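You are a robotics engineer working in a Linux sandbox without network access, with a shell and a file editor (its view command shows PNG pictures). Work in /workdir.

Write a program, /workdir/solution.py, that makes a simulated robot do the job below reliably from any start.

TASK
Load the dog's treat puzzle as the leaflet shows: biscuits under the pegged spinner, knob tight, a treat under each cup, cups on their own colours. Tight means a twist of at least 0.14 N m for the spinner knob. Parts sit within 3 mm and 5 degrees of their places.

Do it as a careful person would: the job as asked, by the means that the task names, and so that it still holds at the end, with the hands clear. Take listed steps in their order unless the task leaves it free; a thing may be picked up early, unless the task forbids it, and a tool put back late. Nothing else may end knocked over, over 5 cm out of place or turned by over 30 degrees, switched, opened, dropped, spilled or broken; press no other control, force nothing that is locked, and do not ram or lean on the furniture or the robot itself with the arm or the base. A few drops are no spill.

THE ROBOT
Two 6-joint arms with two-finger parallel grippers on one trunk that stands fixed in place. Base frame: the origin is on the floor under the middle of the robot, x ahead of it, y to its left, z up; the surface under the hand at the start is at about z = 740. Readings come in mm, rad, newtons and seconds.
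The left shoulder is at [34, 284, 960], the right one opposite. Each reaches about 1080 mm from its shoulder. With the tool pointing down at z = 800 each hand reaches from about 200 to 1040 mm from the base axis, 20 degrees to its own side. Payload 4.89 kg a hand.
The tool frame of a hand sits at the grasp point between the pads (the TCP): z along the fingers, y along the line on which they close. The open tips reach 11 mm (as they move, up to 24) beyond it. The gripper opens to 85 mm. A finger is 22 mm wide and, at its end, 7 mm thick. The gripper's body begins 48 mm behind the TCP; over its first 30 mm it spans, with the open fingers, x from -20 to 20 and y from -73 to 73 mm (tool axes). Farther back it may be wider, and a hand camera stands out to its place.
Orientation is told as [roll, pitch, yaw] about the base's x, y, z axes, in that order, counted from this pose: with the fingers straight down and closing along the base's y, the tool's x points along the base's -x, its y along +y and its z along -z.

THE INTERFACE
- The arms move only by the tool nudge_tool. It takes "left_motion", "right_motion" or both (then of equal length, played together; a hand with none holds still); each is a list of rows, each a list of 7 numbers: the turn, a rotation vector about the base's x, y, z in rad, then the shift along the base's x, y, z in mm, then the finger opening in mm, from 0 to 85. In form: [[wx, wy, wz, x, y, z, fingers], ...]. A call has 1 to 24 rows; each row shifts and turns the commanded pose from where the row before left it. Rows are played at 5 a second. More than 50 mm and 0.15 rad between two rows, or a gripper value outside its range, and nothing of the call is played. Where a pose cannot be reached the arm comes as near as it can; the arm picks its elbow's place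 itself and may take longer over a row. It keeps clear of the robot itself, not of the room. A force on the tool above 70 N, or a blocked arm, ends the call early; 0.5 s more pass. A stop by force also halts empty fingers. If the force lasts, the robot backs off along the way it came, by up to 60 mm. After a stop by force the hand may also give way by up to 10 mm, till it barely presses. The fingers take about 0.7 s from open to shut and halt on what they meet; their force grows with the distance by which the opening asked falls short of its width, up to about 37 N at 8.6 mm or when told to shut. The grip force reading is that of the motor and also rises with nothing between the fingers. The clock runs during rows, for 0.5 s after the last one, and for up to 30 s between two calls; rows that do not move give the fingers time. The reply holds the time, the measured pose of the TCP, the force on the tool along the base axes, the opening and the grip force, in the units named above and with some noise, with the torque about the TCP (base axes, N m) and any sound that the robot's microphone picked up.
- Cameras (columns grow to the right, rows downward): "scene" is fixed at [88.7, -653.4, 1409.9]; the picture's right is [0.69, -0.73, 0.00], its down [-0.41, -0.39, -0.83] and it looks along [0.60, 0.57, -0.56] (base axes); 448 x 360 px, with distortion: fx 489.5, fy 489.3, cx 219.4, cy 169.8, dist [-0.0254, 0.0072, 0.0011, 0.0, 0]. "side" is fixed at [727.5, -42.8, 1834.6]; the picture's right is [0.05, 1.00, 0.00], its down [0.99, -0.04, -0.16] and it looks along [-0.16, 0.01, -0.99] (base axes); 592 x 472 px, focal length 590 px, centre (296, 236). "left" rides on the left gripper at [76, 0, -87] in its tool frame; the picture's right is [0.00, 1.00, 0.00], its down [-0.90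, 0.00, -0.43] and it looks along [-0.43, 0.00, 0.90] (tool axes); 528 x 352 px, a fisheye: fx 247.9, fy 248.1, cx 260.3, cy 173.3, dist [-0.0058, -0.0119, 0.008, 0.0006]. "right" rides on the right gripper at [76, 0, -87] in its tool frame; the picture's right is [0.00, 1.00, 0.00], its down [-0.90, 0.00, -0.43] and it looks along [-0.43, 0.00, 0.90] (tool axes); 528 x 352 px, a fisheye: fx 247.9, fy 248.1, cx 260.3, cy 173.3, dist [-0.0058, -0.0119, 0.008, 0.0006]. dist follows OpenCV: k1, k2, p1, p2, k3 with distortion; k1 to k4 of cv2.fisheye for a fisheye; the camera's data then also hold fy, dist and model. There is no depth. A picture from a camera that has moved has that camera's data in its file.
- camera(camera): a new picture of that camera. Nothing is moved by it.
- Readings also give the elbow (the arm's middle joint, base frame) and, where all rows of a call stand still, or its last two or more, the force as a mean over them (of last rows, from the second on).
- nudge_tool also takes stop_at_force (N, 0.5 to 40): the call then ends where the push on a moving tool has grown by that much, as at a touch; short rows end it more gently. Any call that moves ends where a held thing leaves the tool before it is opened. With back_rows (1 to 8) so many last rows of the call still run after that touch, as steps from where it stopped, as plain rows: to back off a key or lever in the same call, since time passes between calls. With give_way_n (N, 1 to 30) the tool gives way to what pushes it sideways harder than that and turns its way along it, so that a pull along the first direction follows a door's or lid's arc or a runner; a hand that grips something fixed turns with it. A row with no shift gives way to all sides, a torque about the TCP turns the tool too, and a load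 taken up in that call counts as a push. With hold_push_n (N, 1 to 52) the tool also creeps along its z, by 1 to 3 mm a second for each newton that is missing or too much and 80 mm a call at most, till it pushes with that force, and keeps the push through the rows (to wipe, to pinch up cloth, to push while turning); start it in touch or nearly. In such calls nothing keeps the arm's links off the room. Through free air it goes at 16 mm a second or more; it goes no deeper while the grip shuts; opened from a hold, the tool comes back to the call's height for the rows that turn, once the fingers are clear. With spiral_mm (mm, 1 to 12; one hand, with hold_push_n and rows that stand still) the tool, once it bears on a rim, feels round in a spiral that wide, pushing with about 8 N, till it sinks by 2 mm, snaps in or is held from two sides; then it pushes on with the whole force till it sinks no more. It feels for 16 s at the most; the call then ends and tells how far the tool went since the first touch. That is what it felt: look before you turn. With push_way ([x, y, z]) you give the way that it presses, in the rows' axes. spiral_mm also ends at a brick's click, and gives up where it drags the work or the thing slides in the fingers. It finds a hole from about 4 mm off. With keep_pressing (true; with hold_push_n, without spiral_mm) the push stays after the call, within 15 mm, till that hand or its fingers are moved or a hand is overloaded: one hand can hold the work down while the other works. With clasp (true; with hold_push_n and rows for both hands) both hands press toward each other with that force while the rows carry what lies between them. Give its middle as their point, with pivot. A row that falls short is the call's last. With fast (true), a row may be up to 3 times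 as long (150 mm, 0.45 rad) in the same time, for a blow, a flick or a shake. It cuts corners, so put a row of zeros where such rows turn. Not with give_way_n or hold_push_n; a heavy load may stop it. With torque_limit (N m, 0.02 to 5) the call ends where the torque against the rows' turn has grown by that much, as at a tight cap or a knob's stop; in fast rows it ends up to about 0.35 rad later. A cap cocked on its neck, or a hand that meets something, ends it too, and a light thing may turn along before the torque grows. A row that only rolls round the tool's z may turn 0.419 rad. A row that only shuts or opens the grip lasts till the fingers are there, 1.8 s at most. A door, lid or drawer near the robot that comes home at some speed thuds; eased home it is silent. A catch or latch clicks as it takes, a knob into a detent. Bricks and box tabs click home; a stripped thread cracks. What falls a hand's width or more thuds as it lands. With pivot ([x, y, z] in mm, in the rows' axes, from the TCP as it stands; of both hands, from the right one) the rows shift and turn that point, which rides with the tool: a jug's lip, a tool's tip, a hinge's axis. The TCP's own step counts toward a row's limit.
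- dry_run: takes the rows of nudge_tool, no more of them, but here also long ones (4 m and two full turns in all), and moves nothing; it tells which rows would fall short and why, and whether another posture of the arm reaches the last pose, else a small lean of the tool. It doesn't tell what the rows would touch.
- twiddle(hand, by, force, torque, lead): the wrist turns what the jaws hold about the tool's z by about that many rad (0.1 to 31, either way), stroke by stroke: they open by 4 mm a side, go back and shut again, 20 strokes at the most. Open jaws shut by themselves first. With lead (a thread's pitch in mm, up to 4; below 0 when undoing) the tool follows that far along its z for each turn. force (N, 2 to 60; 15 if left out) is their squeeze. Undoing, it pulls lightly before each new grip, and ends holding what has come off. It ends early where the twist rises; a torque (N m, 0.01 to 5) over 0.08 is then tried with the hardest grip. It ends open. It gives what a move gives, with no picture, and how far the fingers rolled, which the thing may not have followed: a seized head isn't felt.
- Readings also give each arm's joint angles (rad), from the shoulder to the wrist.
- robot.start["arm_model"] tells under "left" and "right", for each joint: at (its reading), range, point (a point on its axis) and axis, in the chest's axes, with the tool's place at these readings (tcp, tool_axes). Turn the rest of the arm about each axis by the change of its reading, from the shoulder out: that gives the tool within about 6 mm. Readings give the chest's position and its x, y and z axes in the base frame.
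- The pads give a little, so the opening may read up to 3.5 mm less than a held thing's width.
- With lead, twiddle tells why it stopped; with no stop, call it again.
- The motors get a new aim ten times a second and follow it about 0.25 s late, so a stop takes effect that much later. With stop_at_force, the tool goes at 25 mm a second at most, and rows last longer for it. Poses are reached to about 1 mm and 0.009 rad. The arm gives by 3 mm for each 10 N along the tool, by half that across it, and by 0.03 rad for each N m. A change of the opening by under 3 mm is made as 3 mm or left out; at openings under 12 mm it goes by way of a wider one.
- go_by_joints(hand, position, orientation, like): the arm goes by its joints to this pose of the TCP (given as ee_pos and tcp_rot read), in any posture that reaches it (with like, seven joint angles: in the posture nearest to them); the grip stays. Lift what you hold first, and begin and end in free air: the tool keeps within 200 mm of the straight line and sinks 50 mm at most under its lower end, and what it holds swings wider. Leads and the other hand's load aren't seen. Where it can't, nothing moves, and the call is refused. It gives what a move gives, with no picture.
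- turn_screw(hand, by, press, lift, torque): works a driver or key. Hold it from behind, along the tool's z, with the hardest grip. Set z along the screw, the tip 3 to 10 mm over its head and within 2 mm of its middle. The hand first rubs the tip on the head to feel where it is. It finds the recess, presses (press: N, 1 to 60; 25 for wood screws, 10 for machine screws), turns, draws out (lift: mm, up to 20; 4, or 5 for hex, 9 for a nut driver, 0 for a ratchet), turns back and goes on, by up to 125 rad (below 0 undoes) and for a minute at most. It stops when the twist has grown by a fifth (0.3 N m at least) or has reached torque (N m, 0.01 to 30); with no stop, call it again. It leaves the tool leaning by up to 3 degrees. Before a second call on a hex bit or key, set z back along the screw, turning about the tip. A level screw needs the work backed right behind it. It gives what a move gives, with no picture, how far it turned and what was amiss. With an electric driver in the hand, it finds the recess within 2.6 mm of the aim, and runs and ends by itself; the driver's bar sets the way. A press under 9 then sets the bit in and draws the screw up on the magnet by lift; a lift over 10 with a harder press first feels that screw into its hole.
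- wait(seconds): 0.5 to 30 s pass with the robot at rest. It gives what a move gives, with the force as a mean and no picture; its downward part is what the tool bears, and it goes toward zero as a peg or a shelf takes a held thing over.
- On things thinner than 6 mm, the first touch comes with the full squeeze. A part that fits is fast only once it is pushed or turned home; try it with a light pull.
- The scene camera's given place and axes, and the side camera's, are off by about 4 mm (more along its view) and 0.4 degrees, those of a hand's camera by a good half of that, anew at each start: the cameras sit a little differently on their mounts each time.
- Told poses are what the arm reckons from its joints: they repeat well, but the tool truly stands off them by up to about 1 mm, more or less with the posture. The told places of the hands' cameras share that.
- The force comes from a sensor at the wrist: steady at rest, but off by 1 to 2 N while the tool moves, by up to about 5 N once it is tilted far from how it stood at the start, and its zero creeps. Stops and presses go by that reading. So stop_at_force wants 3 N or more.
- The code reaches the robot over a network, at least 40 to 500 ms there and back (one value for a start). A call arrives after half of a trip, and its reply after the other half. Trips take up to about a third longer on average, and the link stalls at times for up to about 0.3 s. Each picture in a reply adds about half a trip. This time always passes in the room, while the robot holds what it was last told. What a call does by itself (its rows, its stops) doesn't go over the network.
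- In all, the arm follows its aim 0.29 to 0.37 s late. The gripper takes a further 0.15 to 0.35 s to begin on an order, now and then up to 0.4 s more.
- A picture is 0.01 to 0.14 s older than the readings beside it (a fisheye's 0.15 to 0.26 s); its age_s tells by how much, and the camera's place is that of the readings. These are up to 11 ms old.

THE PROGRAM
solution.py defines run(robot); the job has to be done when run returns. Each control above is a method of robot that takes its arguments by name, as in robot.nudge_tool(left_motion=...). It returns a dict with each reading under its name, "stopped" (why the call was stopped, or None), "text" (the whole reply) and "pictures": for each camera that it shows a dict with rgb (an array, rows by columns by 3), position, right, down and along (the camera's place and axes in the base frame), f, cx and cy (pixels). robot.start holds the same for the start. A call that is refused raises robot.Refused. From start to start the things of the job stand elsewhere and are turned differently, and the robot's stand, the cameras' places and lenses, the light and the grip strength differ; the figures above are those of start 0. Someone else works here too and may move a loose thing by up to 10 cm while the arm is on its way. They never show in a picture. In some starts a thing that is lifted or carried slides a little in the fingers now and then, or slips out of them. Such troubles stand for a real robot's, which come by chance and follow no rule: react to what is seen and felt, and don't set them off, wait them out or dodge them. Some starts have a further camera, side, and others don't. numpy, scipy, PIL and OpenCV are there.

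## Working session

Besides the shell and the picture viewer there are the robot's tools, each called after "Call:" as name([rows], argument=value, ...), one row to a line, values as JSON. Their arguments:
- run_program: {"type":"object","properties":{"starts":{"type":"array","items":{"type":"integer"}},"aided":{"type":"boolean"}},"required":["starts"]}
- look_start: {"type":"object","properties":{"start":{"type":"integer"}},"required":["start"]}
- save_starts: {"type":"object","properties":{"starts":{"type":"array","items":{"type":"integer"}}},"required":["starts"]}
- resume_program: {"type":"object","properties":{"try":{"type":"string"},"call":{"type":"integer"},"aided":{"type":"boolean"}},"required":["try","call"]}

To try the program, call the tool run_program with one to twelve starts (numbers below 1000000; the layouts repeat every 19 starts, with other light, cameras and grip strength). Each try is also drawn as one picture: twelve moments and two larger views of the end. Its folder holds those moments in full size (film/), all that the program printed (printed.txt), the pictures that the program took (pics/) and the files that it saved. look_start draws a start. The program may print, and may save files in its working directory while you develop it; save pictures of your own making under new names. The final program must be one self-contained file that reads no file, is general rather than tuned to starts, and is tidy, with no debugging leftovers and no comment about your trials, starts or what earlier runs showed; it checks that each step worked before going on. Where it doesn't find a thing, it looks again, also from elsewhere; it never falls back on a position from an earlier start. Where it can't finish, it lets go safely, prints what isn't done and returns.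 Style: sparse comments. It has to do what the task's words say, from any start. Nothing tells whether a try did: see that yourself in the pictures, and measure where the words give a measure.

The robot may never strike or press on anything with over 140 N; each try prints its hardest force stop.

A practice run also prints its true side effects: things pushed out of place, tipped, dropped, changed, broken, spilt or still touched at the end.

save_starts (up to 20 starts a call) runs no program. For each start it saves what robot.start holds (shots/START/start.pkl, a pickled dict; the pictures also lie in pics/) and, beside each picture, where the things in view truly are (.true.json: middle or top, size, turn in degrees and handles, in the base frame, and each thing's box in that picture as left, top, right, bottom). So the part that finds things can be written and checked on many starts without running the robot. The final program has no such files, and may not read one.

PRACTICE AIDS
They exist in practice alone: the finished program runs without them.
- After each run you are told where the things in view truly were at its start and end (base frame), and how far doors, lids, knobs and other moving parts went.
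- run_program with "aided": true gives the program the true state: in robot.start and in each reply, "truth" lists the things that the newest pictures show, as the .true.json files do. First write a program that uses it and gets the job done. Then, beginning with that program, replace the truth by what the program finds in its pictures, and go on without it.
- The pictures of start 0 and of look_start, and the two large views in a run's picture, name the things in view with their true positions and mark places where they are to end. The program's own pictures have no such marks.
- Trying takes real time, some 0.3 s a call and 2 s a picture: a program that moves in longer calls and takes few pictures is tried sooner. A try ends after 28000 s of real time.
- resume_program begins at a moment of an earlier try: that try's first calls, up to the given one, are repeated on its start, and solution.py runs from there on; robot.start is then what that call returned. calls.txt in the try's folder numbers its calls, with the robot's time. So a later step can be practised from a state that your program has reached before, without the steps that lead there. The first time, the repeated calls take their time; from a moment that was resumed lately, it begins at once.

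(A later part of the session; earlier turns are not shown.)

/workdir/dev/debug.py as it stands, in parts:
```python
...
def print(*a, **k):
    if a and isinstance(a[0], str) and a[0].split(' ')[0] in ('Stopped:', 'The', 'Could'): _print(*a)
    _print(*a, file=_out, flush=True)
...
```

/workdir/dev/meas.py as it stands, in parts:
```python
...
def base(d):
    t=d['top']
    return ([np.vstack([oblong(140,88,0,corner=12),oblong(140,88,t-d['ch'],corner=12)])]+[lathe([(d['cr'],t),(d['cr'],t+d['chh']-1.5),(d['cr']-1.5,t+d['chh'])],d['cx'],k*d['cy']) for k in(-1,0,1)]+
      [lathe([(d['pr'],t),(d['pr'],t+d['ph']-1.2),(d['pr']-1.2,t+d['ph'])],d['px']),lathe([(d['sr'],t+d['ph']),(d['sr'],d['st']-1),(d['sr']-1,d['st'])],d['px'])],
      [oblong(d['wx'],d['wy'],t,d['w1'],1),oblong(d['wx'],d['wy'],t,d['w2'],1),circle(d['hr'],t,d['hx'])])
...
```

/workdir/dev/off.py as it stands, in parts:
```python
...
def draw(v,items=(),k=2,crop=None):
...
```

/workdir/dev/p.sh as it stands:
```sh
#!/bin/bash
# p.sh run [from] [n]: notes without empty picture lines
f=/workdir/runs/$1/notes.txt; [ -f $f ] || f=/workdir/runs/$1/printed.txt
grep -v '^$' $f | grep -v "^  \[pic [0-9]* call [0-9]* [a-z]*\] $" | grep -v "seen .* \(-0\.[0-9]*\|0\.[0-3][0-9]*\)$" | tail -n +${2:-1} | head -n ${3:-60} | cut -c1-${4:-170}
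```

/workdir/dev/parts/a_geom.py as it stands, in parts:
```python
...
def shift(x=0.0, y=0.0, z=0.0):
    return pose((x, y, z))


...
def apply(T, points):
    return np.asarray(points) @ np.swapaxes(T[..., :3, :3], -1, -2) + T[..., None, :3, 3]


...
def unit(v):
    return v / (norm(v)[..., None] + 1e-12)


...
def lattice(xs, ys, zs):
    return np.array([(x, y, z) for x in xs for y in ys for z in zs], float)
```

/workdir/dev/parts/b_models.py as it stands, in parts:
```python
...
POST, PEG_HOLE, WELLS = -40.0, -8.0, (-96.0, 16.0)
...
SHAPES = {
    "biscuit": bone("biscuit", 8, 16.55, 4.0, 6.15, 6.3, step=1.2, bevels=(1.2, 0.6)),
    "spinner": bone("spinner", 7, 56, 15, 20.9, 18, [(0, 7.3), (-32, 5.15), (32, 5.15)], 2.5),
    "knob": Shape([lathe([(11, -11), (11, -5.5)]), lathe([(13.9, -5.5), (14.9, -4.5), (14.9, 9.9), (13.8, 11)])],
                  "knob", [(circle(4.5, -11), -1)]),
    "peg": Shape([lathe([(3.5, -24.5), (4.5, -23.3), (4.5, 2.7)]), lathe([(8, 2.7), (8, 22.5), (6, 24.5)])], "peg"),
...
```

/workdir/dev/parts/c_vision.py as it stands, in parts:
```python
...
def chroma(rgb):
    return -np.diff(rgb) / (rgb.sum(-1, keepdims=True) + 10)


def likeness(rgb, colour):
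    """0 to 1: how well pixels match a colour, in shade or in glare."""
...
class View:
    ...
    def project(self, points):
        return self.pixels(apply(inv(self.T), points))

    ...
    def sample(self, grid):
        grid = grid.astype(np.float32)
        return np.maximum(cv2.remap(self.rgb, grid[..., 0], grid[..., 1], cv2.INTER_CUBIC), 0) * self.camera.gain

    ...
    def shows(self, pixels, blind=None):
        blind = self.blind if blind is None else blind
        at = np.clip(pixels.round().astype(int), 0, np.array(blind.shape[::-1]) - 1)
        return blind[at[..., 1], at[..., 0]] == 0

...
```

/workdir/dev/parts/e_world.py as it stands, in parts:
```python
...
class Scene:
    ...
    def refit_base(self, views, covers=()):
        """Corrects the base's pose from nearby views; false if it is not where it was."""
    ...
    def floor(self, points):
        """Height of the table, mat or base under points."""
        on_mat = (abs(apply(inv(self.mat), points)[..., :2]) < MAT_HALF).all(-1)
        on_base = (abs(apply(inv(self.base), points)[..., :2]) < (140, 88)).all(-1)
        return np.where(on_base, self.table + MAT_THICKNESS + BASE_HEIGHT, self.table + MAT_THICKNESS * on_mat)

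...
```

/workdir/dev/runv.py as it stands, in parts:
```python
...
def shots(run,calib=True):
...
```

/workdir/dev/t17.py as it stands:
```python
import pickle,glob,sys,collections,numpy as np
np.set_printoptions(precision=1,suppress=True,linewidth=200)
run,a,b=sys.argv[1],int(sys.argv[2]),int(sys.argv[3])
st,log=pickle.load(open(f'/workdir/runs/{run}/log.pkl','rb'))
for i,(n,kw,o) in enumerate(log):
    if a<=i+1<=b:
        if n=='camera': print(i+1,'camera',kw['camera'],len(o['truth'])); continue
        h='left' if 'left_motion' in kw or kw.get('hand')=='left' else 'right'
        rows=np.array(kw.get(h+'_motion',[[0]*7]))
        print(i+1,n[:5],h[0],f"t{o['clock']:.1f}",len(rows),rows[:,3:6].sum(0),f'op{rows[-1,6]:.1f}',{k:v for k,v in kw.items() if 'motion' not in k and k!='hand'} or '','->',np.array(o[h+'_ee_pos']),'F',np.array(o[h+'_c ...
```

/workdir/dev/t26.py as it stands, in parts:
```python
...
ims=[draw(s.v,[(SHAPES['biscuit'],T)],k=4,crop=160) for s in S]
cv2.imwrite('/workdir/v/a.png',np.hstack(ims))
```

Call:
run_program(starts=[19,20,21,22,24,25,27,28,29,34,35,37], aided=true)

```text
start 19: the program ran to its end; ended at 713 s after 324 calls; force stops 0; side effects: none; picture: runs/018_start19/film.png
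truly, at the start (base frame, mm): treat puzzle base middle [690.0, -40.0, 775.0], turned -90.0 degrees; bone biscuit middle [562.0, -99.0, 756.0], turned 149.0 degrees; bone biscuit middle [675.0, 147.0, 756.0], turned -22.0 degrees; bone spinner middle [778.0, 268.0, 755.0], turned -32.0 degrees; lock peg middle [772.0, -321.0, 772.0], turned 71.0 degrees; round treat middle [652.0, -267.0, 756.0], turned 178.0 degrees; red paw cup middle [644.0, -350.0, 766.0], turned -5.0 degrees; round treat middle [540.0, -16.0, 756.0], turned 131.0 degrees; orange paw cup middle [753.0, -408.0, 766.0], turned -141.0 degrees; round treat middle [547.0, -295.0, 756.0], turned -47.0 degrees; blue paw cup middle [517.0, -165.0, 762.0], turned -33.0 degrees; spinner knob middle [759.0, 147.0, 759.0], turned -111.0 degrees; grey feeding mat middle [680.0, -40.0, 754.0], turned -90.0 degrees; treat puzzle leaflet middle [944.0, -30.0, 873.0], turned -90.0 degrees
truly, at the end (base frame, mm): treat puzzle base middle [690.0, -40.0, 775.0], turned -90.0 degrees; bone biscuit middle [690.0, -56.0, 766.0], turned -180.0 degrees; bone biscuit middle [691.0, 56.0, 766.0], turned -180.0 degrees; bone spinner middle [690.0, -1.0, 783.0], turned -90.0 degrees; lock peg middle [691.0, -32.0, 787.0], turned 165.0 degrees; round treat middle [744.0, -137.0, 784.0], turned -165.0 degrees; red paw cup middle [635.0, -139.0, 794.0], turned -89.0 degrees; round treat middle [689.0, -137.0, 784.0], turned 118.0 degrees; orange paw cup middle [690.0, -138.0, 794.0], turned -90.0 degrees; round treat middle [635.0, -138.0, 784.0], turned -39.0 degrees; blue paw cup middle [744.0, -138.0, 794.0], turned -86.0 degrees; spinner knob middle [690.0, 0.0, 802.0], turned -128.0 degrees
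The puzzle is loaded.
calls 324 pics 91

start 20: the program ran to its end; ended at 782 s after 353 calls; force stops 0; side effects: none; picture: runs/018_start20/film.png
truly, at the start (base frame, mm): treat puzzle base middle [835.0, 133.0, 775.0], turned -89.0 degrees; bone biscuit middle [685.0, 126.0, 756.0], turned 151.0 degrees; bone biscuit middle [714.0, 430.0, 756.0], turned -138.0 degrees; bone spinner middle [867.0, 468.0, 755.0], turned -166.0 degrees; lock peg middle [900.0, -228.0, 772.0], turned 59.0 degrees; round treat middle [748.0, -234.0, 756.0], turned 119.0 degrees; red paw cup middle [917.0, -120.0, 766.0], turned 41.0 degrees; round treat middle [771.0, -165.0, 756.0], turned 39.0 degrees; orange paw cup middle [668.0, -146.0, 762.0], turned 114.0 degrees; round treat middle [945.0, -228.0, 756.0], turned 114.0 degrees; blue paw cup middle [837.0, -230.0, 766.0], turned -2.0 degrees; spinner knob middle [696.0, 485.0, 759.0], turned -107.0 degrees; grey feeding mat middle [825.0, 133.0, 754.0], turned -89.0 degrees
truly, at the end (base frame, mm): treat puzzle base middle [835.0, 133.0, 775.0], turned -89.0 degrees; bone biscuit middle [832.0, 229.0, 766.0], turned 1.0 degrees; bone biscuit middle [836.0, 117.0, 766.0], turned -178.0 degrees; bone spinner middle [835.0, 173.0, 783.0], turned 91.0 degrees; lock peg middle [835.0, 141.0, 787.0], turned 141.0 degrees; round treat middle [837.0, 35.0, 784.0], turned 137.0 degrees; red paw cup middle [783.0, 35.0, 794.0], turned -89.0 degrees; round treat middle [891.0, 35.0, 784.0], turned 65.0 degrees; orange paw cup middle [837.0, 35.0, 794.0], turned -88.0 degrees; round treat middle [783.0, 35.0, 784.0], turned 118.0 degrees; blue paw cup middle [893.0, 36.0, 794.0], turned -89.0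 degrees; spinner knob middle [834.0, 173.0, 802.0], turned -136.0 degrees
The puzzle is loaded.
calls 353 pics 96

start 21: the program ran to its end; ended at 754 s after 326 calls; force stops 0; side effects: none; picture: runs/018_start21/film.png
truly, at the start (base frame, mm): treat puzzle base middle [698.0, 93.0, 775.0], turned 90.0 degrees; bone biscuit middle [821.0, 324.0, 756.0], turned -133.0 degrees; bone biscuit middle [580.0, 283.0, 756.0], turned 115.0 degrees; bone spinner middle [728.0, 333.0, 755.0], turned -91.0 degrees; lock peg middle [798.0, -224.0, 772.0], turned 74.0 degrees; round treat middle [820.0, 118.0, 756.0], turned 29.0 degrees; red paw cup middle [720.0, -180.0, 766.0], turned -160.0 degrees; round treat middle [531.0, -230.0, 756.0], turned 171.0 degrees; orange paw cup middle [701.0, -93.0, 766.0], turned 97.0 degrees; round treat middle [648.0, -116.0, 756.0], turned -55.0 degrees; blue paw cup middle [755.0, -302.0, 766.0], turned -142.0 degrees; spinner knob middle [567.0, 80.0, 759.0], turned -153.0 degrees; grey feeding mat middle [679.0, 71.0, 754.0], turned -91.0 degrees; treat puzzle leaflet middle [951.0, 47.0, 873.0], turned -89.0 degrees
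truly, at the end (base frame, mm): treat puzzle base middle [698.0, 93.0, 775.0], turned 89.0 degrees; bone biscuit middle [698.0, 109.0, 766.0], turned 180.0 degrees; bone biscuit middle [697.0, -3.0, 766.0], turned 0.0 degrees; bone spinner middle [698.0, 53.0, 783.0], turned 89.0 degrees; lock peg middle [698.0, 84.0, 787.0], turned 154.0 degrees; round treat middle [644.0, 192.0, 784.0], turned 31.0 degrees; red paw cup middle [754.0, 190.0, 794.0], turned 90.0 degrees; round treat middle [752.0, 191.0, 784.0], turned -147.0 degrees; orange paw cup middle [699.0, 191.0, 794.0], turned 90.0 degrees; round treat middle [700.0, 190.0, 784.0], turned -60.0 degrees; blue paw cup middle [645.0, 192.0, 794.0], turned 89.0 degrees; spinner knob middle [697.0, 53.0, 802.0], turned -112.0 degrees
The puzzle is loaded.
calls 326 pics 88

start 22: the program ran to its end; ended at 696 s after 324 calls; force stops 0; side effects: none; picture: runs/018_start22/film.png
truly, at the start (base frame, mm): treat puzzle base middle [841.0, 3.0, 775.0], turned -90.0 degrees; bone biscuit middle [791.0, 231.0, 756.0], turned -165.0 degrees; bone biscuit middle [956.0, 314.0, 756.0], turned -130.0 degrees; bone spinner middle [679.0, 214.0, 754.0], turned -92.0 degrees; lock peg middle [963.0, 134.0, 772.0], turned 178.0 degrees; round treat middle [687.0, -294.0, 756.0], turned 180.0 degrees; red paw cup middle [702.0, -102.0, 766.0], turned 72.0 degrees; round treat middle [902.0, -206.0, 756.0], turned -113.0 degrees; orange paw cup middle [717.0, -362.0, 766.0], turned 162.0 degrees; round treat middle [721.0, -10.0, 756.0], turned 37.0 degrees; blue paw cup middle [929.0, -327.0, 766.0], turned 35.0 degrees; spinner knob middle [713.0, 93.0, 759.0], turned 13.0 degrees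; grey feeding mat middle [831.0, 3.0, 754.0], turned -90.0 degrees
truly, at the end (base frame, mm): treat puzzle base middle [841.0, 3.0, 775.0], turned -91.0 degrees; bone biscuit middle [841.0, 98.0, 766.0], turned 179.0 degrees; bone biscuit middle [841.0, -13.0, 766.0], turned -179.0 degrees; bone spinner middle [841.0, 44.0, 783.0], turned -90.0 degrees; lock peg middle [842.0, 12.0, 787.0], turned 103.0 degrees; round treat middle [786.0, -94.0, 784.0], turned -164.0 degrees; red paw cup middle [785.0, -94.0, 794.0], turned -91.0 degrees; round treat middle [894.0, -95.0, 784.0], turned -131.0 degrees; orange paw cup middle [840.0, -95.0, 794.0], turned -91.0 degrees; round treat middle [840.0, -95.0, 784.0], turned 44.0 degrees; blue paw cup middle [895.0, -96.0, 794.0], turned -90.0 degrees; spinner knob middle [841.0, 43.0, 802.0], turned 10.0 degrees
The puzzle is loaded.
calls 324 pics 93

start 24: the program ran to its end; ended at 569 s after 232 calls; force stops 0; side effects: none; picture: runs/018_start24/film.png
truly, at the start (base frame, mm): treat puzzle base middle [790.0, 47.0, 775.0], turned -90.0 degrees; bone biscuit middle [633.0, 206.0, 755.0], turned -136.0 degrees; bone biscuit middle [704.0, 403.0, 756.0], turned 11.0 degrees; bone spinner middle [738.0, 283.0, 755.0], turned -102.0 degrees; lock peg middle [917.0, -99.0, 772.0], turned 0.0 degrees; round treat middle [915.0, -58.0, 756.0], turned -34.0 degrees; red paw cup middle [797.0, -310.0, 766.0], turned 60.0 degrees; round treat middle [621.0, 118.0, 750.0], turned -89.0 degrees; orange paw cup middle [778.0, -157.0, 766.0], turned 96.0 degrees; round treat middle [875.0, -296.0, 756.0], turned 49.0 degrees; blue paw cup middle [652.0, -273.0, 766.0], turned 32.0 degrees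; spinner knob middle [916.0, 19.0, 759.0], turned 155.0 degrees; grey feeding mat middle [780.0, 47.0, 754.0], turned -90.0 degrees
truly, at the end (base frame, mm): treat puzzle base middle [791.0, 48.0, 775.0], turned -90.0 degrees; bone biscuit middle [792.0, 143.0, 766.0], turned 180.0 degrees; bone biscuit middle [790.0, 32.0, 766.0], turned -2.0 degrees; bone spinner middle [791.0, 88.0, 783.0], turned 90.0 degrees; lock peg middle [917.0, -99.0, 772.0], turned 0.0 degrees; round treat middle [915.0, -58.0, 756.0], turned -34.0 degrees; red paw cup middle [797.0, -310.0, 766.0], turned 60.0 degrees; round treat middle [621.0, 118.0, 750.0], turned -89.0 degrees; orange paw cup middle [778.0, -157.0, 766.0], turned 96.0 degrees; round treat middle [875.0, -296.0, 756.0], turned 49.0 degrees; blue paw cup middle [652.0, -273.0, 766.0], turned 32.0 degrees; spinner knob middle [791.0, 88.0, 802.0], turned 166.0 degrees
Stopped: no knob was found. Not done: knob, peg, treat, treat, treat, blue, orange, red.
calls 232 pics 80

start 25: the program ran to its end; ended at 926 s after 410 calls; force stops 0; side effects: none; picture: runs/018_start25/film.png
truly, at the start (base frame, mm): treat puzzle base middle [789.0, 68.0, 775.0], turned -90.0 degrees; bone biscuit middle [734.0, 442.0, 756.0], turned 25.0 degrees; bone biscuit middle [808.0, 253.0, 756.0], turned -29.0 degrees; bone spinner middle [900.0, 384.0, 755.0], turned -136.0 degrees; lock peg middle [750.0, -119.0, 772.0], turned 140.0 degrees; round treat middle [867.0, -292.0, 756.0], turned 135.0 degrees; red paw cup middle [919.0, -248.0, 766.0], turned -6.0 degrees; round treat middle [658.0, -88.0, 756.0], turned 114.0 degrees; orange paw cup middle [804.0, -128.0, 766.0], turned 79.0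 degrees; round treat middle [805.0, -242.0, 756.0], turned -42.0 degrees; blue paw cup middle [620.0, 87.0, 763.0], turned 80.0 degrees; spinner knob middle [673.0, 391.0, 759.0], turned 32.0 degrees; grey feeding mat middle [779.0, 68.0, 754.0], turned -90.0 degrees
truly, at the end (base frame, mm): treat puzzle base middle [789.0, 68.0, 775.0], turned -90.0 degrees; bone biscuit middle [790.0, 53.0, 766.0], turned -2.0 degrees; bone biscuit middle [791.0, 165.0, 766.0], turned 179.0 degrees; bone spinner middle [789.0, 108.0, 783.0], turned 89.0 degrees; lock peg middle [788.0, 76.0, 787.0], turned -149.0 degrees; round treat middle [733.0, -30.0, 784.0], turned 94.0 degrees; red paw cup middle [733.0, -31.0, 794.0], turned -91.0 degrees; round treat middle [844.0, -29.0, 784.0], turned 117.0 degrees; orange paw cup middle [788.0, -29.0, 794.0], turned -90.0 degrees; round treat middle [787.0, -31.0, 784.0], turned -23.0 degrees; blue paw cup middle [844.0, -31.0, 794.0], turned -90.0 degrees; spinner knob middle [789.0, 108.0, 802.0], turned -46.0 degrees
The puzzle is loaded.
calls 410 pics 117

start 27: the program ran to its end; ended at 150 s after 94 calls; force stops 0; side effects: none; picture: runs/018_start27/film.png
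truly, at the start (base frame, mm): treat puzzle base middle [792.0, -4.0, 775.0], turned -175.0 degrees; bone biscuit middle [702.0, 212.0, 756.0], turned 58.0 degrees; bone biscuit middle [678.0, 302.0, 754.0], turned -108.0 degrees; bone spinner middle [929.0, 274.0, 755.0], turned -102.0 degrees; lock peg middle [952.0, -306.0, 772.0], turned -31.0 degrees; round treat middle [694.0, -128.0, 756.0], turned 177.0 degrees; red paw cup middle [881.0, -205.0, 766.0], turned 0.0 degrees; round treat middle [883.0, -419.0, 756.0], turned 9.0 degrees; orange paw cup middle [829.0, -330.0, 766.0], turned 161.0 degrees; round treat middle [885.0, -365.0, 756.0], turned 144.0 degrees; blue paw cup middle [680.0, -427.0, 762.0], turned -69.0 degrees; spinner knob middle [794.0, 289.0, 759.0], turned 144.0 degrees; grey feeding mat middle [830.0, -40.0, 754.0], turned -90.0 degrees
truly, at the end (base frame, mm): treat puzzle base middle [792.0, -4.0, 775.0], turned -175.0 degrees; bone biscuit middle [886.0, 6.0, 766.0], turned 99.0 degrees; bone biscuit middle [678.0, 302.0, 754.0], turned -108.0 degrees; bone spinner middle [929.0, 274.0, 755.0], turned -102.0 degrees; lock peg middle [952.0, -306.0, 772.0], turned -31.0 degrees; round treat middle [694.0, -128.0, 756.0], turned 177.0 degrees; red paw cup middle [881.0, -205.0, 766.0], turned 0.0 degrees; round treat middle [883.0, -419.0, 756.0], turned 9.0 degrees; orange paw cup middle [829.0, -330.0, 766.0], turned 161.0 degrees; round treat middle [885.0, -365.0, 756.0], turned 144.0 degrees; blue paw cup middle [680.0, -427.0, 762.0], turned -69.0 degrees; spinner knob middle [794.0, 289.0, 759.0], turned 144.0 degrees
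Stopped: the biscuit could not be put in its place. Not done: biscuit, biscuit, spinner, knob, peg, treat, treat, treat, blue, orange, red.
calls 94 pics 36

start 28: the program ran to its end; ended at 579 s after 352 calls; force stops 0; side effects: puzzle biscuit0 broken; picture: runs/018_start28/film.png
truly, at the start (base frame, mm): treat puzzle base middle [797.0, 26.0, 775.0], turned -89.0 degrees; bone biscuit middle [652.0, 182.0, 756.0], turned -70.0 degrees; bone biscuit middle [630.0, 251.0, 753.0], turned -125.0 degrees; bone spinner middle [774.0, 347.0, 755.0], turned 156.0 degrees; lock peg middle [654.0, -22.0, 772.0], turned -41.0 degrees; round treat middle [825.0, -240.0, 756.0], turned 110.0 degrees; red paw cup middle [654.0, -295.0, 766.0], turned 56.0 degrees; round treat middle [854.0, -303.0, 756.0], turned -23.0 degrees; orange paw cup middle [925.0, -239.0, 766.0], turned -54.0 degrees; round treat middle [732.0, -165.0, 756.0], turned 77.0 degrees; blue paw cup middle [634.0, 30.0, 764.0], turned 11.0 degrees; spinner knob middle [729.0, 242.0, 759.0], turned -129.0 degrees; grey feeding mat middle [787.0, 26.0, 754.0], turned -89.0 degrees
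truly, at the end (base frame, mm): treat puzzle base middle [797.0, 26.0, 775.0], turned -89.0 degrees; bone biscuit middle [648.0, 190.0, 756.0], turned -70.0 degrees; bone biscuit middle [794.0, 121.0, 766.0], turned 180.0 degrees; bone spinner middle [774.0, 347.0, 755.0], turned 156.0 degrees; lock peg middle [654.0, -22.0, 772.0], turned -41.0 degrees; round treat middle [825.0, -240.0, 756.0], turned 110.0 degrees; red paw cup middle [654.0, -295.0, 766.0], turned 56.0 degrees; round treat middle [854.0, -303.0, 756.0], turned -23.0 degrees; orange paw cup middle [925.0, -239.0, 766.0], turned -54.0 degrees; round treat middle [732.0, -165.0, 756.0], turned 77.0 degrees; blue paw cup middle [634.0, 30.0, 764.0], turned 11.0 degrees; spinner knob middle [729.0, 242.0, 759.0], turned -129.0 degrees
Stopped: the biscuit could not be put in its place. Not done: biscuit, spinner, knob, peg, treat, treat, treat, blue, orange, red.
calls 352 pics 79

start 29: the program ran to its end; ended at 655 s after 306 calls; force stops 0; side effects: none; picture: runs/018_start29/film.png
truly, at the start (base frame, mm): treat puzzle base middle [790.0, 10.0, 775.0], turned -90.0 degrees; bone biscuit middle [888.0, 273.0, 756.0], turned -83.0 degrees; bone biscuit middle [629.0, 296.0, 754.0], turned 115.0 degrees; bone spinner middle [825.0, 272.0, 755.0], turned -90.0 degrees; lock peg middle [628.0, -310.0, 764.0], turned 169.0 degrees; round treat middle [641.0, -357.0, 756.0], turned 140.0 degrees; red paw cup middle [758.0, -272.0, 766.0], turned -147.0 degrees; round treat middle [638.0, 16.0, 756.0], turned 30.0 degrees; orange paw cup middle [627.0, -156.0, 764.0], turned -110.0 degrees; round treat middle [839.0, -359.0, 756.0], turned 115.0 degrees; blue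 paw cup middle [830.0, -307.0, 766.0], turned -93.0 degrees; spinner knob middle [720.0, 364.0, 759.0], turned -50.0 degrees; grey feeding mat middle [780.0, 10.0, 754.0], turned -90.0 degrees
truly, at the end (base frame, mm): treat puzzle base middle [790.0, 10.0, 775.0], turned -90.0 degrees; bone biscuit middle [789.0, 106.0, 766.0], turned -179.0 degrees; bone biscuit middle [790.0, -6.0, 766.0], turned -3.0 degrees; bone spinner middle [789.0, 49.0, 783.0], turned -90.0 degrees; lock peg middle [789.0, 17.0, 787.0], turned -98.0 degrees; round treat middle [735.0, -88.0, 784.0], turned 159.0 degrees; red paw cup middle [734.0, -88.0, 794.0], turned -89.0 degrees; round treat middle [844.0, -89.0, 784.0], turned 14.0 degrees; orange paw cup middle [790.0, -88.0, 794.0], turned -90.0 degrees; round treat middle [788.0, -89.0, 784.0], turned -172.0 degrees; blue paw cup middle [844.0, -88.0, 794.0], turned -90.0 degrees; spinner knob middle [790.0, 50.0, 802.0], turned -133.0 degrees
The puzzle is loaded.
calls 306 pics 86

start 34: the program ran to its end; ended at 742 s after 337 calls; force stops 0; side effects: none; picture: runs/018_start34/film.png
truly, at the start (base frame, mm): treat puzzle base middle [840.0, 10.0, 775.0], turned -90.0 degrees; bone biscuit middle [750.0, 377.0, 756.0], turned -71.0 degrees; bone biscuit middle [966.0, 111.0, 756.0], turned 59.0 degrees; bone spinner middle [877.0, 361.0, 755.0], turned 122.0 degrees; lock peg middle [761.0, -175.0, 772.0], turned -62.0 degrees; round treat middle [668.0, 17.0, 750.0], turned 96.0 degrees; red paw cup middle [872.0, -337.0, 766.0], turned -19.0 degrees; round treat middle [704.0, -139.0, 756.0], turned 157.0 degrees; orange paw cup middle [698.0, -187.0, 766.0], turned -89.0 degrees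; round treat middle [772.0, -358.0, 756.0], turned -166.0 degrees; blue paw cup middle [672.0, -329.0, 763.0], turned -161.0 degrees; spinner knob middle [837.0, 193.0, 759.0], turned 60.0 degrees; grey feeding mat middle [830.0, 10.0, 754.0], turned -90.0 degrees
truly, at the end (base frame, mm): treat puzzle base middle [840.0, 10.0, 775.0], turned -90.0 degrees; bone biscuit middle [838.0, -6.0, 766.0], turned 180.0 degrees; bone biscuit middle [840.0, 106.0, 766.0], turned 0.0 degrees; bone spinner middle [840.0, 50.0, 783.0], turned 91.0 degrees; lock peg middle [840.0, 18.0, 787.0], turned 25.0 degrees; round treat middle [842.0, -89.0, 784.0], turned -106.0 degrees; red paw cup middle [785.0, -89.0, 794.0], turned -90.0 degrees; round treat middle [895.0, -89.0, 784.0], turned 102.0 degrees; orange paw cup middle [840.0, -88.0, 794.0], turned -90.0 degrees; round treat middle [786.0, -88.0, 784.0], turned -150.0 degrees; blue paw cup middle [895.0, -88.0, 794.0], turned -90.0 degrees; spinner knob middle [840.0, 50.0, 802.0], turned -42.0 degrees
The puzzle is loaded.
calls 337 pics 97

start 35: the program ran to its end; ended at 765 s after 331 calls; force stops 0; side effects: none; picture: runs/018_start35/film.png
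truly, at the start (base frame, mm): treat puzzle base middle [790.0, 10.0, 775.0], turned -90.0 degrees; bone biscuit middle [645.0, -8.0, 756.0], turned 32.0 degrees; bone biscuit middle [615.0, 228.0, 750.0], turned 77.0 degrees; bone spinner middle [838.0, 309.0, 755.0], turned -79.0 degrees; lock peg middle [902.0, -242.0, 772.0], turned 25.0 degrees; round treat middle [746.0, -169.0, 756.0], turned 162.0 degrees; red paw cup middle [725.0, -363.0, 766.0], turned -121.0 degrees; round treat middle [653.0, -321.0, 756.0], turned 160.0 degrees; orange paw cup middle [824.0, -190.0, 766.0], turned 36.0 degrees; round treat middle [670.0, -86.0, 756.0], turned -32.0 degrees; blue paw cup middle [869.0, -360.0, 766.0], turned -46.0 degrees; spinner knob middle [918.0, 19.0, 759.0], turned 98.0 degrees; grey feeding mat middle [780.0, 10.0, 754.0], turned -90.0 degrees
truly, at the end (base frame, mm): treat puzzle base middle [790.0, 10.0, 775.0], turned -90.0 degrees; bone biscuit middle [790.0, 107.0, 766.0], turned 1.0 degrees; bone biscuit middle [790.0, -6.0, 766.0], turned -1.0 degrees; bone spinner middle [790.0, 50.0, 783.0], turned -90.0 degrees; lock peg middle [791.0, 19.0, 787.0], turned 105.0 degrees; round treat middle [844.0, -89.0, 784.0], turned 171.0 degrees; red paw cup middle [735.0, -88.0, 794.0], turned -90.0 degrees; round treat middle [733.0, -87.0, 784.0], turned 178.0 degrees; orange paw cup middle [791.0, -88.0, 794.0], turned -90.0 degrees; round treat middle [789.0, -90.0, 784.0], turned -27.0 degrees; blue paw cup middle [845.0, -88.0, 794.0], turned -89.0 degrees; spinner knob middle [790.0, 50.0, 802.0], turned 166.0 degrees
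The puzzle is loaded.
calls 331 pics 93

start 37: the program ran to its end; ended at 783 s after 379 calls; force stops 0; side effects: none; picture: runs/018_start37/film.png
truly, at the start (base frame, mm): treat puzzle base middle [840.0, -40.0, 775.0], turned -90.0 degrees; bone biscuit middle [973.0, -64.0, 756.0], turned 103.0 degrees; bone biscuit middle [756.0, 282.0, 756.0], turned 66.0 degrees; bone spinner middle [890.0, 285.0, 755.0], turned -120.0 degrees; lock peg middle [792.0, -414.0, 772.0], turned 124.0 degrees; round treat middle [675.0, -304.0, 748.0], turned 105.0 degrees; red paw cup middle [844.0, -397.0, 766.0], turned -100.0 degrees; round treat middle [674.0, -169.0, 751.0], turned -53.0 degrees; orange paw cup middle [689.0, -110.0, 766.0], turned -90.0 degrees; round treat middle [956.0, -282.0, 756.0], turned -147.0 degrees; blue paw cup middle [788.0, -295.0, 766.0], turned 171.0 degrees; spinner knob middle [809.0, 139.0, 759.0], turned 14.0 degrees; grey feeding mat middle [830.0, -40.0, 754.0], turned -90.0 degrees
truly, at the end (base frame, mm): treat puzzle base middle [840.0, -40.0, 775.0], turned -90.0 degrees; bone biscuit middle [840.0, 55.0, 766.0], turned 178.0 degrees; bone biscuit middle [841.0, -56.0, 766.0], turned 0.0 degrees; bone spinner middle [840.0, -1.0, 783.0], turned 90.0 degrees; lock peg middle [840.0, -33.0, 787.0], turned -133.0 degrees; round treat middle [785.0, -139.0, 784.0], turned 120.0 degrees; red paw cup middle [786.0, -138.0, 794.0], turned -90.0 degrees; round treat middle [841.0, -138.0, 784.0], turned -41.0 degrees; orange paw cup middle [840.0, -138.0, 794.0], turned -90.0 degrees; round treat middle [896.0, -140.0, 784.0], turned -133.0 degrees; blue paw cup middle [895.0, -138.0, 794.0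], turned -90.0 degrees; spinner knob middle [840.0, 0.0, 802.0], turned 67.0 degrees
The puzzle is loaded.
calls 379 pics 98
```

```bash
cd /workdir; for s in 19 20 21 22 25 29 34 35 37; do echo "$s: $(grep -E 'Trying|Looking|drag touch' runs/018_start$s/notes.txt | cut -c1-90| sed 's/Trying again: //' | tr '\n' ';')"; done; echo; dev/p.sh 018_start27 15 70 150
```

```text
19: drag touch -0.1 [0.5 0.2 1.2];drag touch -0.41 [0.6 0.2 1.1];drag touch -0.11 [ 0.2 -0.7  0.8];
20: drag touch -0.56 [-0.9 -0.3  1.2];drag touch -0.44 [-1.  -0.9  0.6];the spinner has slid in the fingers;
21: drag touch 0.22 [ 0.2 -0.6  0.8];drag touch -0.15 [-0.7 -0.5  2.8];
22: drag touch -0.52 [-0.4  0.   1. ];right arm: stopped in row 12 (right hand): the held thing left the tool; the;
25: the treat has slid in the fingers;the treat has slid in the fingers;the treat has slid in the fingers;the treat has slid in the fingers;
29: drag touch -0.45 [0.3 0.2 1.3];
34: drag touch -0.25 [-0.1 -0.2  1.4];the knob has moved;
35: 
37: drag touch -0.15 [ 0.  -0.5  0.5];the biscuit is not between the fingers;the biscuit is not between the fingers;drag touch -0.66 [-1.  -0.5  0.5];

  seen red [ 880.27 -205.76  765.91] 1.0 0.91
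  seen biscuit [701.19 211.44 756.42] 1.0 0.75
move biscuit left 7.2 direct 45.7 True [ 0.    3.71 24.54] [-0.   -0.15 -0.99]
pregrasp biscuit 0.9 [ 0.3  0.2 -0. ] 0.7
squeeze 0.9 45.4 1.9
grip biscuit 45.4 [-0.41  0.37 -0.44] 1.9
  [pic 18 call 51 left] biscuit [900, 72, 814] y95 t0
hold biscuit 0.89 [-0.3   0.26 -0.08] [-0.    0.01  0.01] 2.1
wide biscuit 0.9 [ 0.17  0.29 -0.86] [ 0.06 -1.11 -0.1 ]
base 0.95 [-0.71  0.32  0.29] -0.03
ease biscuit [-0.5  -0.03 -0.1 ] [-0.2  0.  -0.1] 1.7
  [pic 19 call 58 left] biscuit [886, 6, 766] y99 t0
base 0.72 [ 0.53 -0.18  0.06] -0.32
seated biscuit 0.75 [-1.41 -1.99 -0.34] [-0.66 -1.16  3.15]
off biscuit [-1.53 -2.16] 3.12 0.0
Trying again: no way to get at the biscuit
base 0.85 [ 0.28  0.4  -0.13] 0.24
seated biscuit 0.9 [-1.09 -1.68  0.16] [-0.62 -0.99  2.77]
off biscuit [-1.14 -1.58] 2.9 0.0
Trying again: no way to get at the biscuit
base 0.83 [-0.04 -0.16 -0.19] -0.05
seated biscuit 0.84 [-1.14 -1.63 -0.15] [-0.76 -1.34  2.81]
off biscuit [-1.14 -1.7 ] 2.97 0.0
Trying again: no way to get at the biscuit
base 0.8 [-0.01 -0.13  0.08] -0.04
seated biscuit 0.8 [-1.26 -1.75 -0.13] [-0.81 -1.3   2.96]
off biscuit [-1.35 -1.82] 2.85 0.0
Trying again: no way to get at the biscuit
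base 0.89 [-0.38  0.39 -0.98] -0.04
seated biscuit 0.96 [-1.16 -1.64  0.53] [-0.26 -0.13  2.95]
off biscuit [-1.2  -1.39] 3.0 0.0
Trying again: no way to get at the biscuit
base 0.9 [ 0.22 -0.04  0.1 ] -0.03
seated biscuit 0.96 [-1.28 -1.74  0.71] [-0.12 -0.1   2.93]
off biscuit [-1.26 -1.39] 2.99 0.0
Trying again: no way to get at the biscuit
base 0.87 [-0.04 -0.27 -0.12] 0.03
seated biscuit 0.93 [-1.29 -1.61  0.66] [ 0.02 -0.29  2.67]
off biscuit [-1.26 -1.36] 2.82 0.0
Trying again: no way to get at the biscuit
base 0.91 [-0.16  0.28  0.05] -0.0
seated biscuit 0.97 [-1.29 -1.74  0.74] [-0.01 -0.23  2.66]
off biscuit [-1.31 -1.37] 2.97 0.0
Trying again: no way to get at the biscuit
base 0.9 [ 0.11 -0.27  0.14] -0.11
seated biscuit 0.95 [-1.16 -1.69  0.62] [-0.01  0.    3.26]
off biscuit [-1.19 -1.41] 3.28 0.0
Trying again: no way to get at the biscuit
Stopped: the biscuit could not be put in its place. Not done: biscuit, biscuit, spinner, knob, peg, treat, treat, treat, blue, orange, red.
```

```bash
cd /workdir; dev/p.sh 018_start24 1 400 150 | grep -n -A32 "^move knob" | grep -v "seen [tbor]" | head -50
```

```text
58:move knob right 6.7 relay 29.8 True [-4.15 -2.4  18.  ] [ 0.26  0.15 -0.96]
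59-pregrasp knob 0.77 [-0.63 -1.31  0.  ] -0.58
60-grip knob 30.0 [-0.17  0.2  -0.51] 17.6
61-  [pic 36 call 119 right] knob [665, 73, 784] y167 t0
62-hold knob 0.89 [-0.3   0.27  0.1 ] [ 0.01  0.01 -0.  ] 18.0
63-wide knob 0.93 [-1.1   0.28  1.48] [-0.02 -4.29  0.15]
64-  [pic 37 call 125 right] knob [665, 73, 759] y167 t0
65-  seen knob [663.76  72.45 757.71] 1.0 0.74
66:move knob right 1.73 direct 29.8 True [ 0.    0.   18.73] [ 0.  0. -1.]
67-pregrasp knob 0.91 [-0.74 -0.3  -0.  ] -0.01
68-grip knob 30.0 [ 0.4  -0.04  0.09] 18.0
69-  [pic 40 call 136 right] knob [826, 28, 819] y164 t0
70-hold knob 0.83 [-0.7   0.35 -0.01] [-0.  0. -0.] 17.8
71-wide knob 0.83 [-0.95  0.3   0.41] [-0.01 -1.57 -0.04]
72-base 0.92 [ 0.83  0.26 -0.08] -0.02
73-ease knob [-0.09  0.27 -0.2 ] [0.3 0.3 0.8] 17.6
74-twiddle [790.6  86.5 823.4] 18.33 7 44.5
75-twiddle [790.5  87.1 819.7] 15.71 6 44.5
76-   call twiddle the twist at the wrist rose to the torque asked for
77-twiddle [790.7  86.9 820. ] 3.49 5 44.9
78-  [pic 41 call 145 left] base [791, 48, 775] y-90 t0; biscuit [792, 143, 766] y180 t0; biscuit [790, 32, 766] y-2 t0; knob [791, 88, 802] y166 t0
79-base 0.86 [-1.1   0.11  0.12] -0.03
80-seated knob 0.34 [-0.04  1.12 -1.72] [-0.61  0.24 12.96]
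81-seated spinner 0.82 [-0.53  0.01  0.85] [0.81 0.26 0.19]
82-base 0.88 [ 0.14  0.06 -0.17] -0.07
83-seated knob 0.4 [-0.21 -0.05  0.18] [-1.02 -0.13  6.54]
84-seated spinner 0.84 [-0.57 -0.04  1.11] [-0.07  0.32  0.22]
85-  seen knob [787.89  85.45 805.49] 0.95 0.43
86-  seen knob [788.89  88.07 803.93] 0.92 0.45
87-  seen knob [788.3   84.58 804.79] 0.86 0.5
88-  seen knob [789.31  87.87 800.67] 1.0 0.5
89-Stopped: no knob was found. Not done: knob, peg, treat, treat, treat, blue, orange, red.
```

```bash
cd /workdir; grep -h "seated knob" runs/018_*/notes.txt | cut -c1-60 | tr '\n' ';'; echo; dev/p.sh 018_start28 15 60 130 | grep -v "^base\|seated biscuit 0.0"; cd dev; cat > t27.py <<'E'
from runv import *
import sys
sc,out,cams=shots('018_start24')
S=[s for s in out if 145<=s.i<=152]
b=[t for t in S[0].truth if 'base' in t['name']][0]
sc.refit_base([s.v for s in S[:2]])
T=sc.base@shift(POST,0,26)
ims=[draw(s.v,[(SHAPES['knob'],T)],k=5,crop=160) for s in S]
def lk(v):
    c=v.project([T[:3,3]])[0].astype(int); r=32
    rgb=v.rgb[c[1]-r:c[1]+r,c[0]-r:c[0]+r]*v.camera.gain
    print(rgb[32,32],chroma(rgb[32,32]),rgb[32,4],chroma(rgb[32,4]))
    return cv2.resize(np.uint8(255*likeness(rgb,'knob')),None,fx=5,fy=5,interpolation=0)[...,None].repeat(3,2)
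cv2.imwrite('/workdir/v/a.png',np.vstack([np.hstack(ims),np.hstack([lk(s.v) for s in S])]))
E
python t27.py
```

```text
seated knob 0.63 [-0.26 -0.46  0.27] [-0.38 -0.05  3.25];seated knob 0.56 [ 0.22 -0.81  0.67] [ 0.1  -0.68 10.5 ];seated knob 0.68 [ 0.02 -0.26 -0.19] [ 0.12 -0.03  0.06];seated knob 0.67 [-0.21 -0.1  -0.54] [-0.51 -0.1   6.8 ];seated knob 0.64 [ 0.16  0.01 -1.05] [ 0.3  -0.51  0.25];seated knob 0.64 [0.14 1.04 0.71] [ 0.27  0.43 15.05];seated knob 0.81 [-0.26  0.11 -0.37] [-0.21  0.19  0.8 ];seated knob 0.83 [ 0.32 -0.3   0.46] [-0.06 -0.07 -8.15];seated knob 0.34 [-0.04  1.12 -1.72] [-0.61  0.24 12.96];seated knob 0.4 [-0.21 -0.05  0.18] [-1.02 -0.13  6.54];seated knob 0.68 [-0.01 -0.05 -0.29] [-0.65 -0.66 -5.57];seated knob 0.72 [-0.49  0.12 -0.73] [-0.51 -0.34 10.5 ];seated knob 0.72 [-0.15 -0.12 -0.15] [-0.52 -0.25  7.55];seated knob 0.87 [ 0.51 -0.16  0.29] [-0.12 -0.76 -4.02];seated knob 0.08 [1.93 4.89 1.52] [ 0.03 -0.02  0.2 ];seated knob 0.76 [-0.05 -0.3   0.48] [-0.59  0.31  1.9 ];seated knob 0.78 [ 0.25 -0.43  0.09] [-0.56  0.96 -2.55];seated knob 0.67 [ 0.15 -0.39 -0.09] [-0.18  0.18 -3.32];seated knob 0.62 [ 0.25 -0.65  0.41] [-0.56  0.86  2.76];seated knob 0.52 [ 0.3  -0.54  1.45] [-0.52  0.01 12.61];seated knob 0.71 [-0.01 -0.01  0.  ] [ 0.12 -1.01 -5.21];
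  seen red [ 652.7  -295.89  765.45] 1.0 0.77
  seen biscuit [651.22 182.36 756.66] 1.0 0.8
move biscuit left 6.81 direct 45.7 True [ 0.    0.   23.32] [ 0.  0. -1.]
pregrasp biscuit 0.94 [-0.24 -0.27 -0.  ] -0.33
squeeze 0.9 45.9 0.9
   call nudge_tool stopped in row 3 (left hand): the held thing left the tool; the commanded pose is now the measured one
squeeze 1.4 54.3 0.0
squeeze 1.9 43.5 0.1
squeeze 2.5 43.5 0.0
squeeze 3.1 42.4 0.0
grip biscuit 42.4 [-0.36  0.63 -0.22] 0.0
Trying again: the biscuit is not between the fingers
  [pic 18 call 60 left] biscuit [651, 183, 756] y-70 t0
  seen biscuit [650.7  183.2  751.99] 1.0 0.54
move biscuit left 7.25 direct 45.7 False [ 0.    0.   23.32] [ 0.  0. -1.]
pregrasp biscuit 0.65 [ 2.98 -0.52 -0.  ] 1.26
squeeze 0.9 45.1 0.0
squeeze 1.4 44.3 0.1
squeeze 1.9 44.3 0.1
squeeze 2.5 43.2 0.1
squeeze 3.1 42.4 0.0
grip biscuit 42.4 [-0.24 -0.35 -0.12] 0.0
Trying again: the biscuit is not between the fingers
  seen biscuit [ 919.16 -230.16  762.4 ] 0.74 0.53
  seen biscuit [629.55 250.59 753.25] 0.93 0.85
move biscuit left 7.37 direct 45.7 False [ 0.    0.   21.82] [ 0.  0. -1.]
pregrasp biscuit 0.89 [-0.01 -0.17 -0.  ] 0.12
squeeze 0.9 45.9 1.3
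grip biscuit 45.9 [-0.12  0.59 -0.23] 1.3
  [pic 28 call 100 left] biscuit [735, 76, 813] y-179 t3
hold biscuit 0.95 [ 0.04 -0.01 -0.09] [ 0.09 -0.18 -0.08] 2.0
wide biscuit 0.96 [ 0.17 -0.01 -0.3 ] [ 0.06 -0.87 -0.17]
ease biscuit [-0.62  0.29 -0.29] [-0.3  0.   0.8] 2.0
  [pic 29 call 107 left] biscuit [794, 121, 766] y180 t0
  seen biscuit [ 922.64 -243.59  768.56] 0.99 0.52
seated biscuit 0.91 [-1.11 -0.3   0.47] [ 0.03 -0.29 -1.03]
off biscuit [-1.1  -0.28] -0.99 0.0
  seen biscuit [ 923.5  -246.17  766.71] 1.0 0.53
  seen biscuit [651.54 183.22 756.48] 0.98 0.56
move biscuit left 6.99 direct 45.7 False [ 0.    0.   23.32] [ 0.  0. -1.]
pregrasp biscuit 0.53 [-1.22  1.01 -0.  ] 8.03
squeeze 0.9 45.1 0.0
squeeze 1.4 44.3 0.1
squeeze 1.9 44.3 0.1
squeeze 2.5 43.2 0.1
squeeze 3.1 42.4 0.0
grip biscuit 42.4 [-0.48  0.3   0.51] 0.0
Trying again: the biscuit is not between the fingers
  [pic 36 call 136 left] biscuit [650, 184, 756] y-69 t0
  seen biscuit [ 929.34 -290.59  746.71] 0.95 0.51
base 0.62 [-0.81  0.08  0.01] -0.02
[273.17 240.07 173.56] [0.05 0.1 ] [273.17 226.37  59.92] [0.08 0.29]
[263.87 223.5  165.3 ] [0.06 0.09] [256.69 188.75  37.19] [0.14 0.31]
[267.54 226.37 167.36] [0.06 0.09] [269.4  195.98  40.29] [0.14 0.3 ]
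[267.54 230.8  171.5 ] [0.05 0.09] [276.99 224.93  61.99] [0.09 0.28]
```

View /workdir/v/a.png

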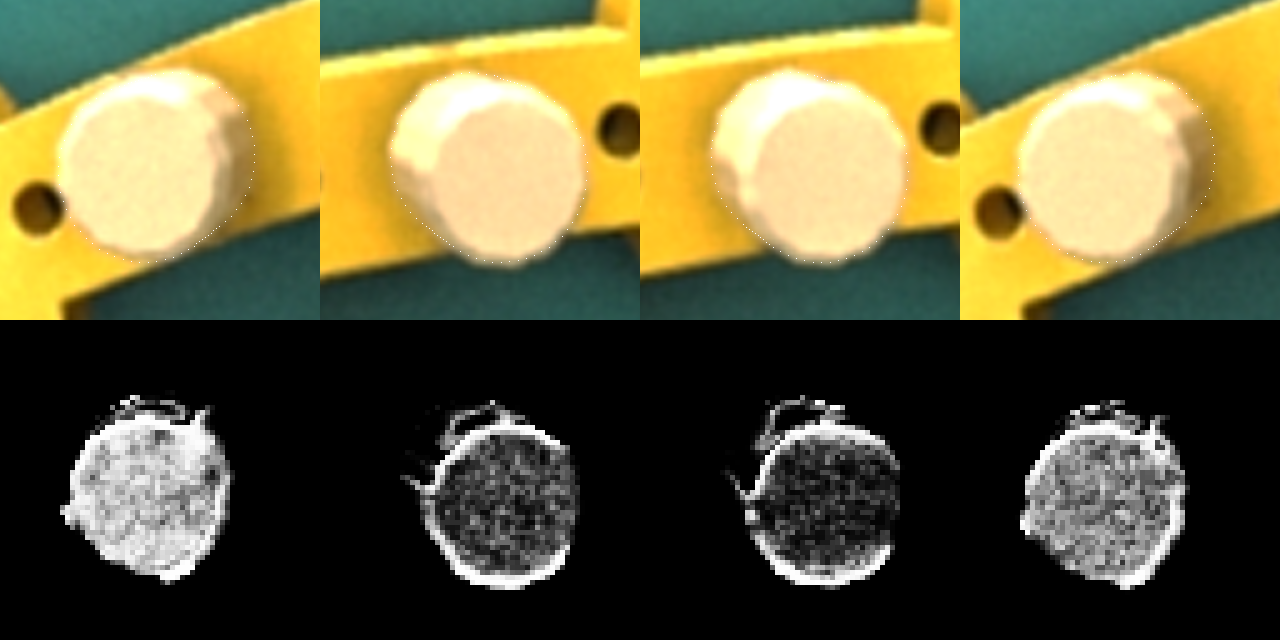

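```bash
cd /workdir/dev; python t17.py 018_start28 45 57 | cut -c1-200; cat > t28.py <<'E'
from runv import *
import sys
for run in sys.argv[1:]:
    sc,out,cams=shots(run)
    G=apply(sc.mat,lattice(np.linspace(-370,370,75),np.linspace(-135,135,28),[0])); G=G[sc.floor(G)<760]
    o=[]
    for s in out[:60]:
        v=s.v; p=v.project(G); ok=v.shows(p)&(unit(v.eye-G)[:,2]>0.4)
        if ok.sum()<30: continue
        rgb=v.sample(p[ok][None])[0]; c=np.median(chroma(rgb),0); whole=(v.rgb*v.camera.gain)[v.blind==0].mean(0)
        o.append((s.i,s.hand[0],*c,np.median(rgb),*chroma(whole)))
    print(run); print('; '.join(f'{i}{h} {1000*a:.0f} {1000*b:.0f} L{l:.0f} ({1000*c:.0f} {1000*d:.0f})' for i,h,a,b,l,c,d in o))
E
python t28.py 018_start24 | cut -c1-2500
```

```text
45 nudge l t79.0 13 [  0.3  -0.3 -25. ] op58.7 {'stop_at_force': 4} -> [650.6 182.5 779.6] F [-0.1 -0.4  0.8] w 59.1 g 0.1  14
46 nudge l t80.1 2 [ 0.4 -0.4 -0. ] op58.7  -> [650.6 182.4 779.7] F [ 0.2 -0.3  0.8] w 59.1 g 0.0  14
47 nudge l t81.8 3 [0. 0. 0.] op48.3  -> [650.6 182.3 779.7] F [ 0.3 -0.3  0.7] w 48.3 g 0.0  14
48 nudge l t83.0 3 [0. 0. 0.] op44.8  -> [650.6 182.4 779.8] F [ 0.4 -0.4  0.8] w 45.9 g 0.9  14
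49 nudge l t84.3 3 [0. 0. 0.] op48.3  -> [650.6 182.3 779.7] F [ 0.2 -0.4  0.6] w 48.9 g 0.0  14
50 nudge l t86.2 3 [0. 0. 0.] op44.3  -> [651.1 182.8 779.8] F [0.  0.4 0.6] w 54.3 g 0.0 stopped in row 3 (left hand): the held thing left the tool; the commanded pose is now the  14
51 nudge l t87.7 3 [0. 0. 0.] op48.3  -> [651.1 182.8 779.8] F [-0.1  0.3  0.5] w 48.3 g 0.1  14
52 nudge l t89.2 3 [0. 0. 0.] op43.8  -> [651.1 182.8 779.8] F [-0.1  0.1  0.6] w 43.5 g 0.1  14
53 nudge l t90.8 3 [0. 0. 0.] op48.3  -> [651.1 182.8 779.8] F [-0.3  0.3  0.6] w 48.3 g 0.0  14
54 nudge l t92.3 3 [0. 0. 0.] op43.2  -> [651.1 182.8 779.8] F [-0.1  0.3  0.7] w 43.5 g 0.0  14
55 nudge l t94.0 3 [0. 0. 0.] op48.3  -> [651.1 182.8 779.8] F [-0.2  0.2  0.6] w 48.3 g 0.1  14
56 nudge l t95.5 3 [0. 0. 0.] op42.6  -> [651.1 182.8 779.8] F [-0.1  0.4  0.7] w 42.4 g 0.0  14
57 nudge l t97.2 3 [0. 0. 0.] op50.4  -> [651.1 182.8 779.8] F [-0.2  0.2  0.6] w 50.5 g 0.0  14
018_start24
3l 3 1 L148 (21 51); 5l 3 1 L146 (13 55); 7l 3 2 L144 (6 54); 10r 3 1 L148 (28 49); 12r 3 1 L134 (24 53); 14r 3 1 L134 (21 55); 19r 3 4 L129 (-33 38); 21r 2 4 L126 (-47 29); 23r 3 1 L142 (-38 34); 25r 0 -0 L138 (-50 27); 31l 2 0 L162 (-37 30); 33l 0 2 L154 (-54 25); 35l 2 1 L155 (-38 35); 37l 2 -1 L155 (-42 20); 39l 4 2 L142 (-3 51); 41l 3 3 L142 (25 70); 43l 6 6 L137 (29 61); 51l -3 2 L140 (-47 25); 58l 2 3 L146 (-28 34); 60l 2 2 L147 (-59 30); 62l 3 4 L140 (24 77); 64l 4 4 L145 (49 82); 66l 5 5 L135 (46 73); 74l -5 0 L140 (-55 21); 81l 2 1 L138 (-37 31); 83l 2 -1 L148 (-29 27); 85l 3 3 L142 (-28 57); 87l 3 4 L129 (27 77); 89l 3 4 L140 (12 62); 96l -2 6 L127 (-3 88); 103l 2 2 L142 (-2 61); 105l 2 -0 L150 (-10 55); 107l 3 -1 L139 (3 37); 109l 1 -1 L141 (-4 34); 112r 1 4 L118 (-21 50); 119r -1 1 L141 (7 43); 125r 2 1 L146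 (-12 45); 127r 2 1 L143 (-15 44); 129r 1 1 L132 (-1 38); 136r 2 2 L139 (-29 61); 145l 2 1 L150 (-3 55); 147l 2 -0 L157 (-9 49); 149l 2 -0 L160 (-9 48); 151l 2 1 L147 (-2 56); 153l 1 -0 L167 (21 46); 155l 1 -0 L150 (16 52); 157l 2 1 L155 (9 49); 160r 2 1 L150 (29 52); 162r 2 1 L138 (27 55); 164r 2 1 L134 (25 57); 167l 1 2 L144 (-7 53); 169l 1 2 L156 (-12 47); 171l 2 0 L163 (27 46); 173l 1 0 L152 (24 57); 175l 1 0 L144 (11 50); 177l 1 -1 L154 (21 47); 180r 1 1 L147 (34 53); 182r 3 -0 L137 (36 59); 184r 2 1 L145 (16 50); 186r 2 0 L150 (25 46)
```

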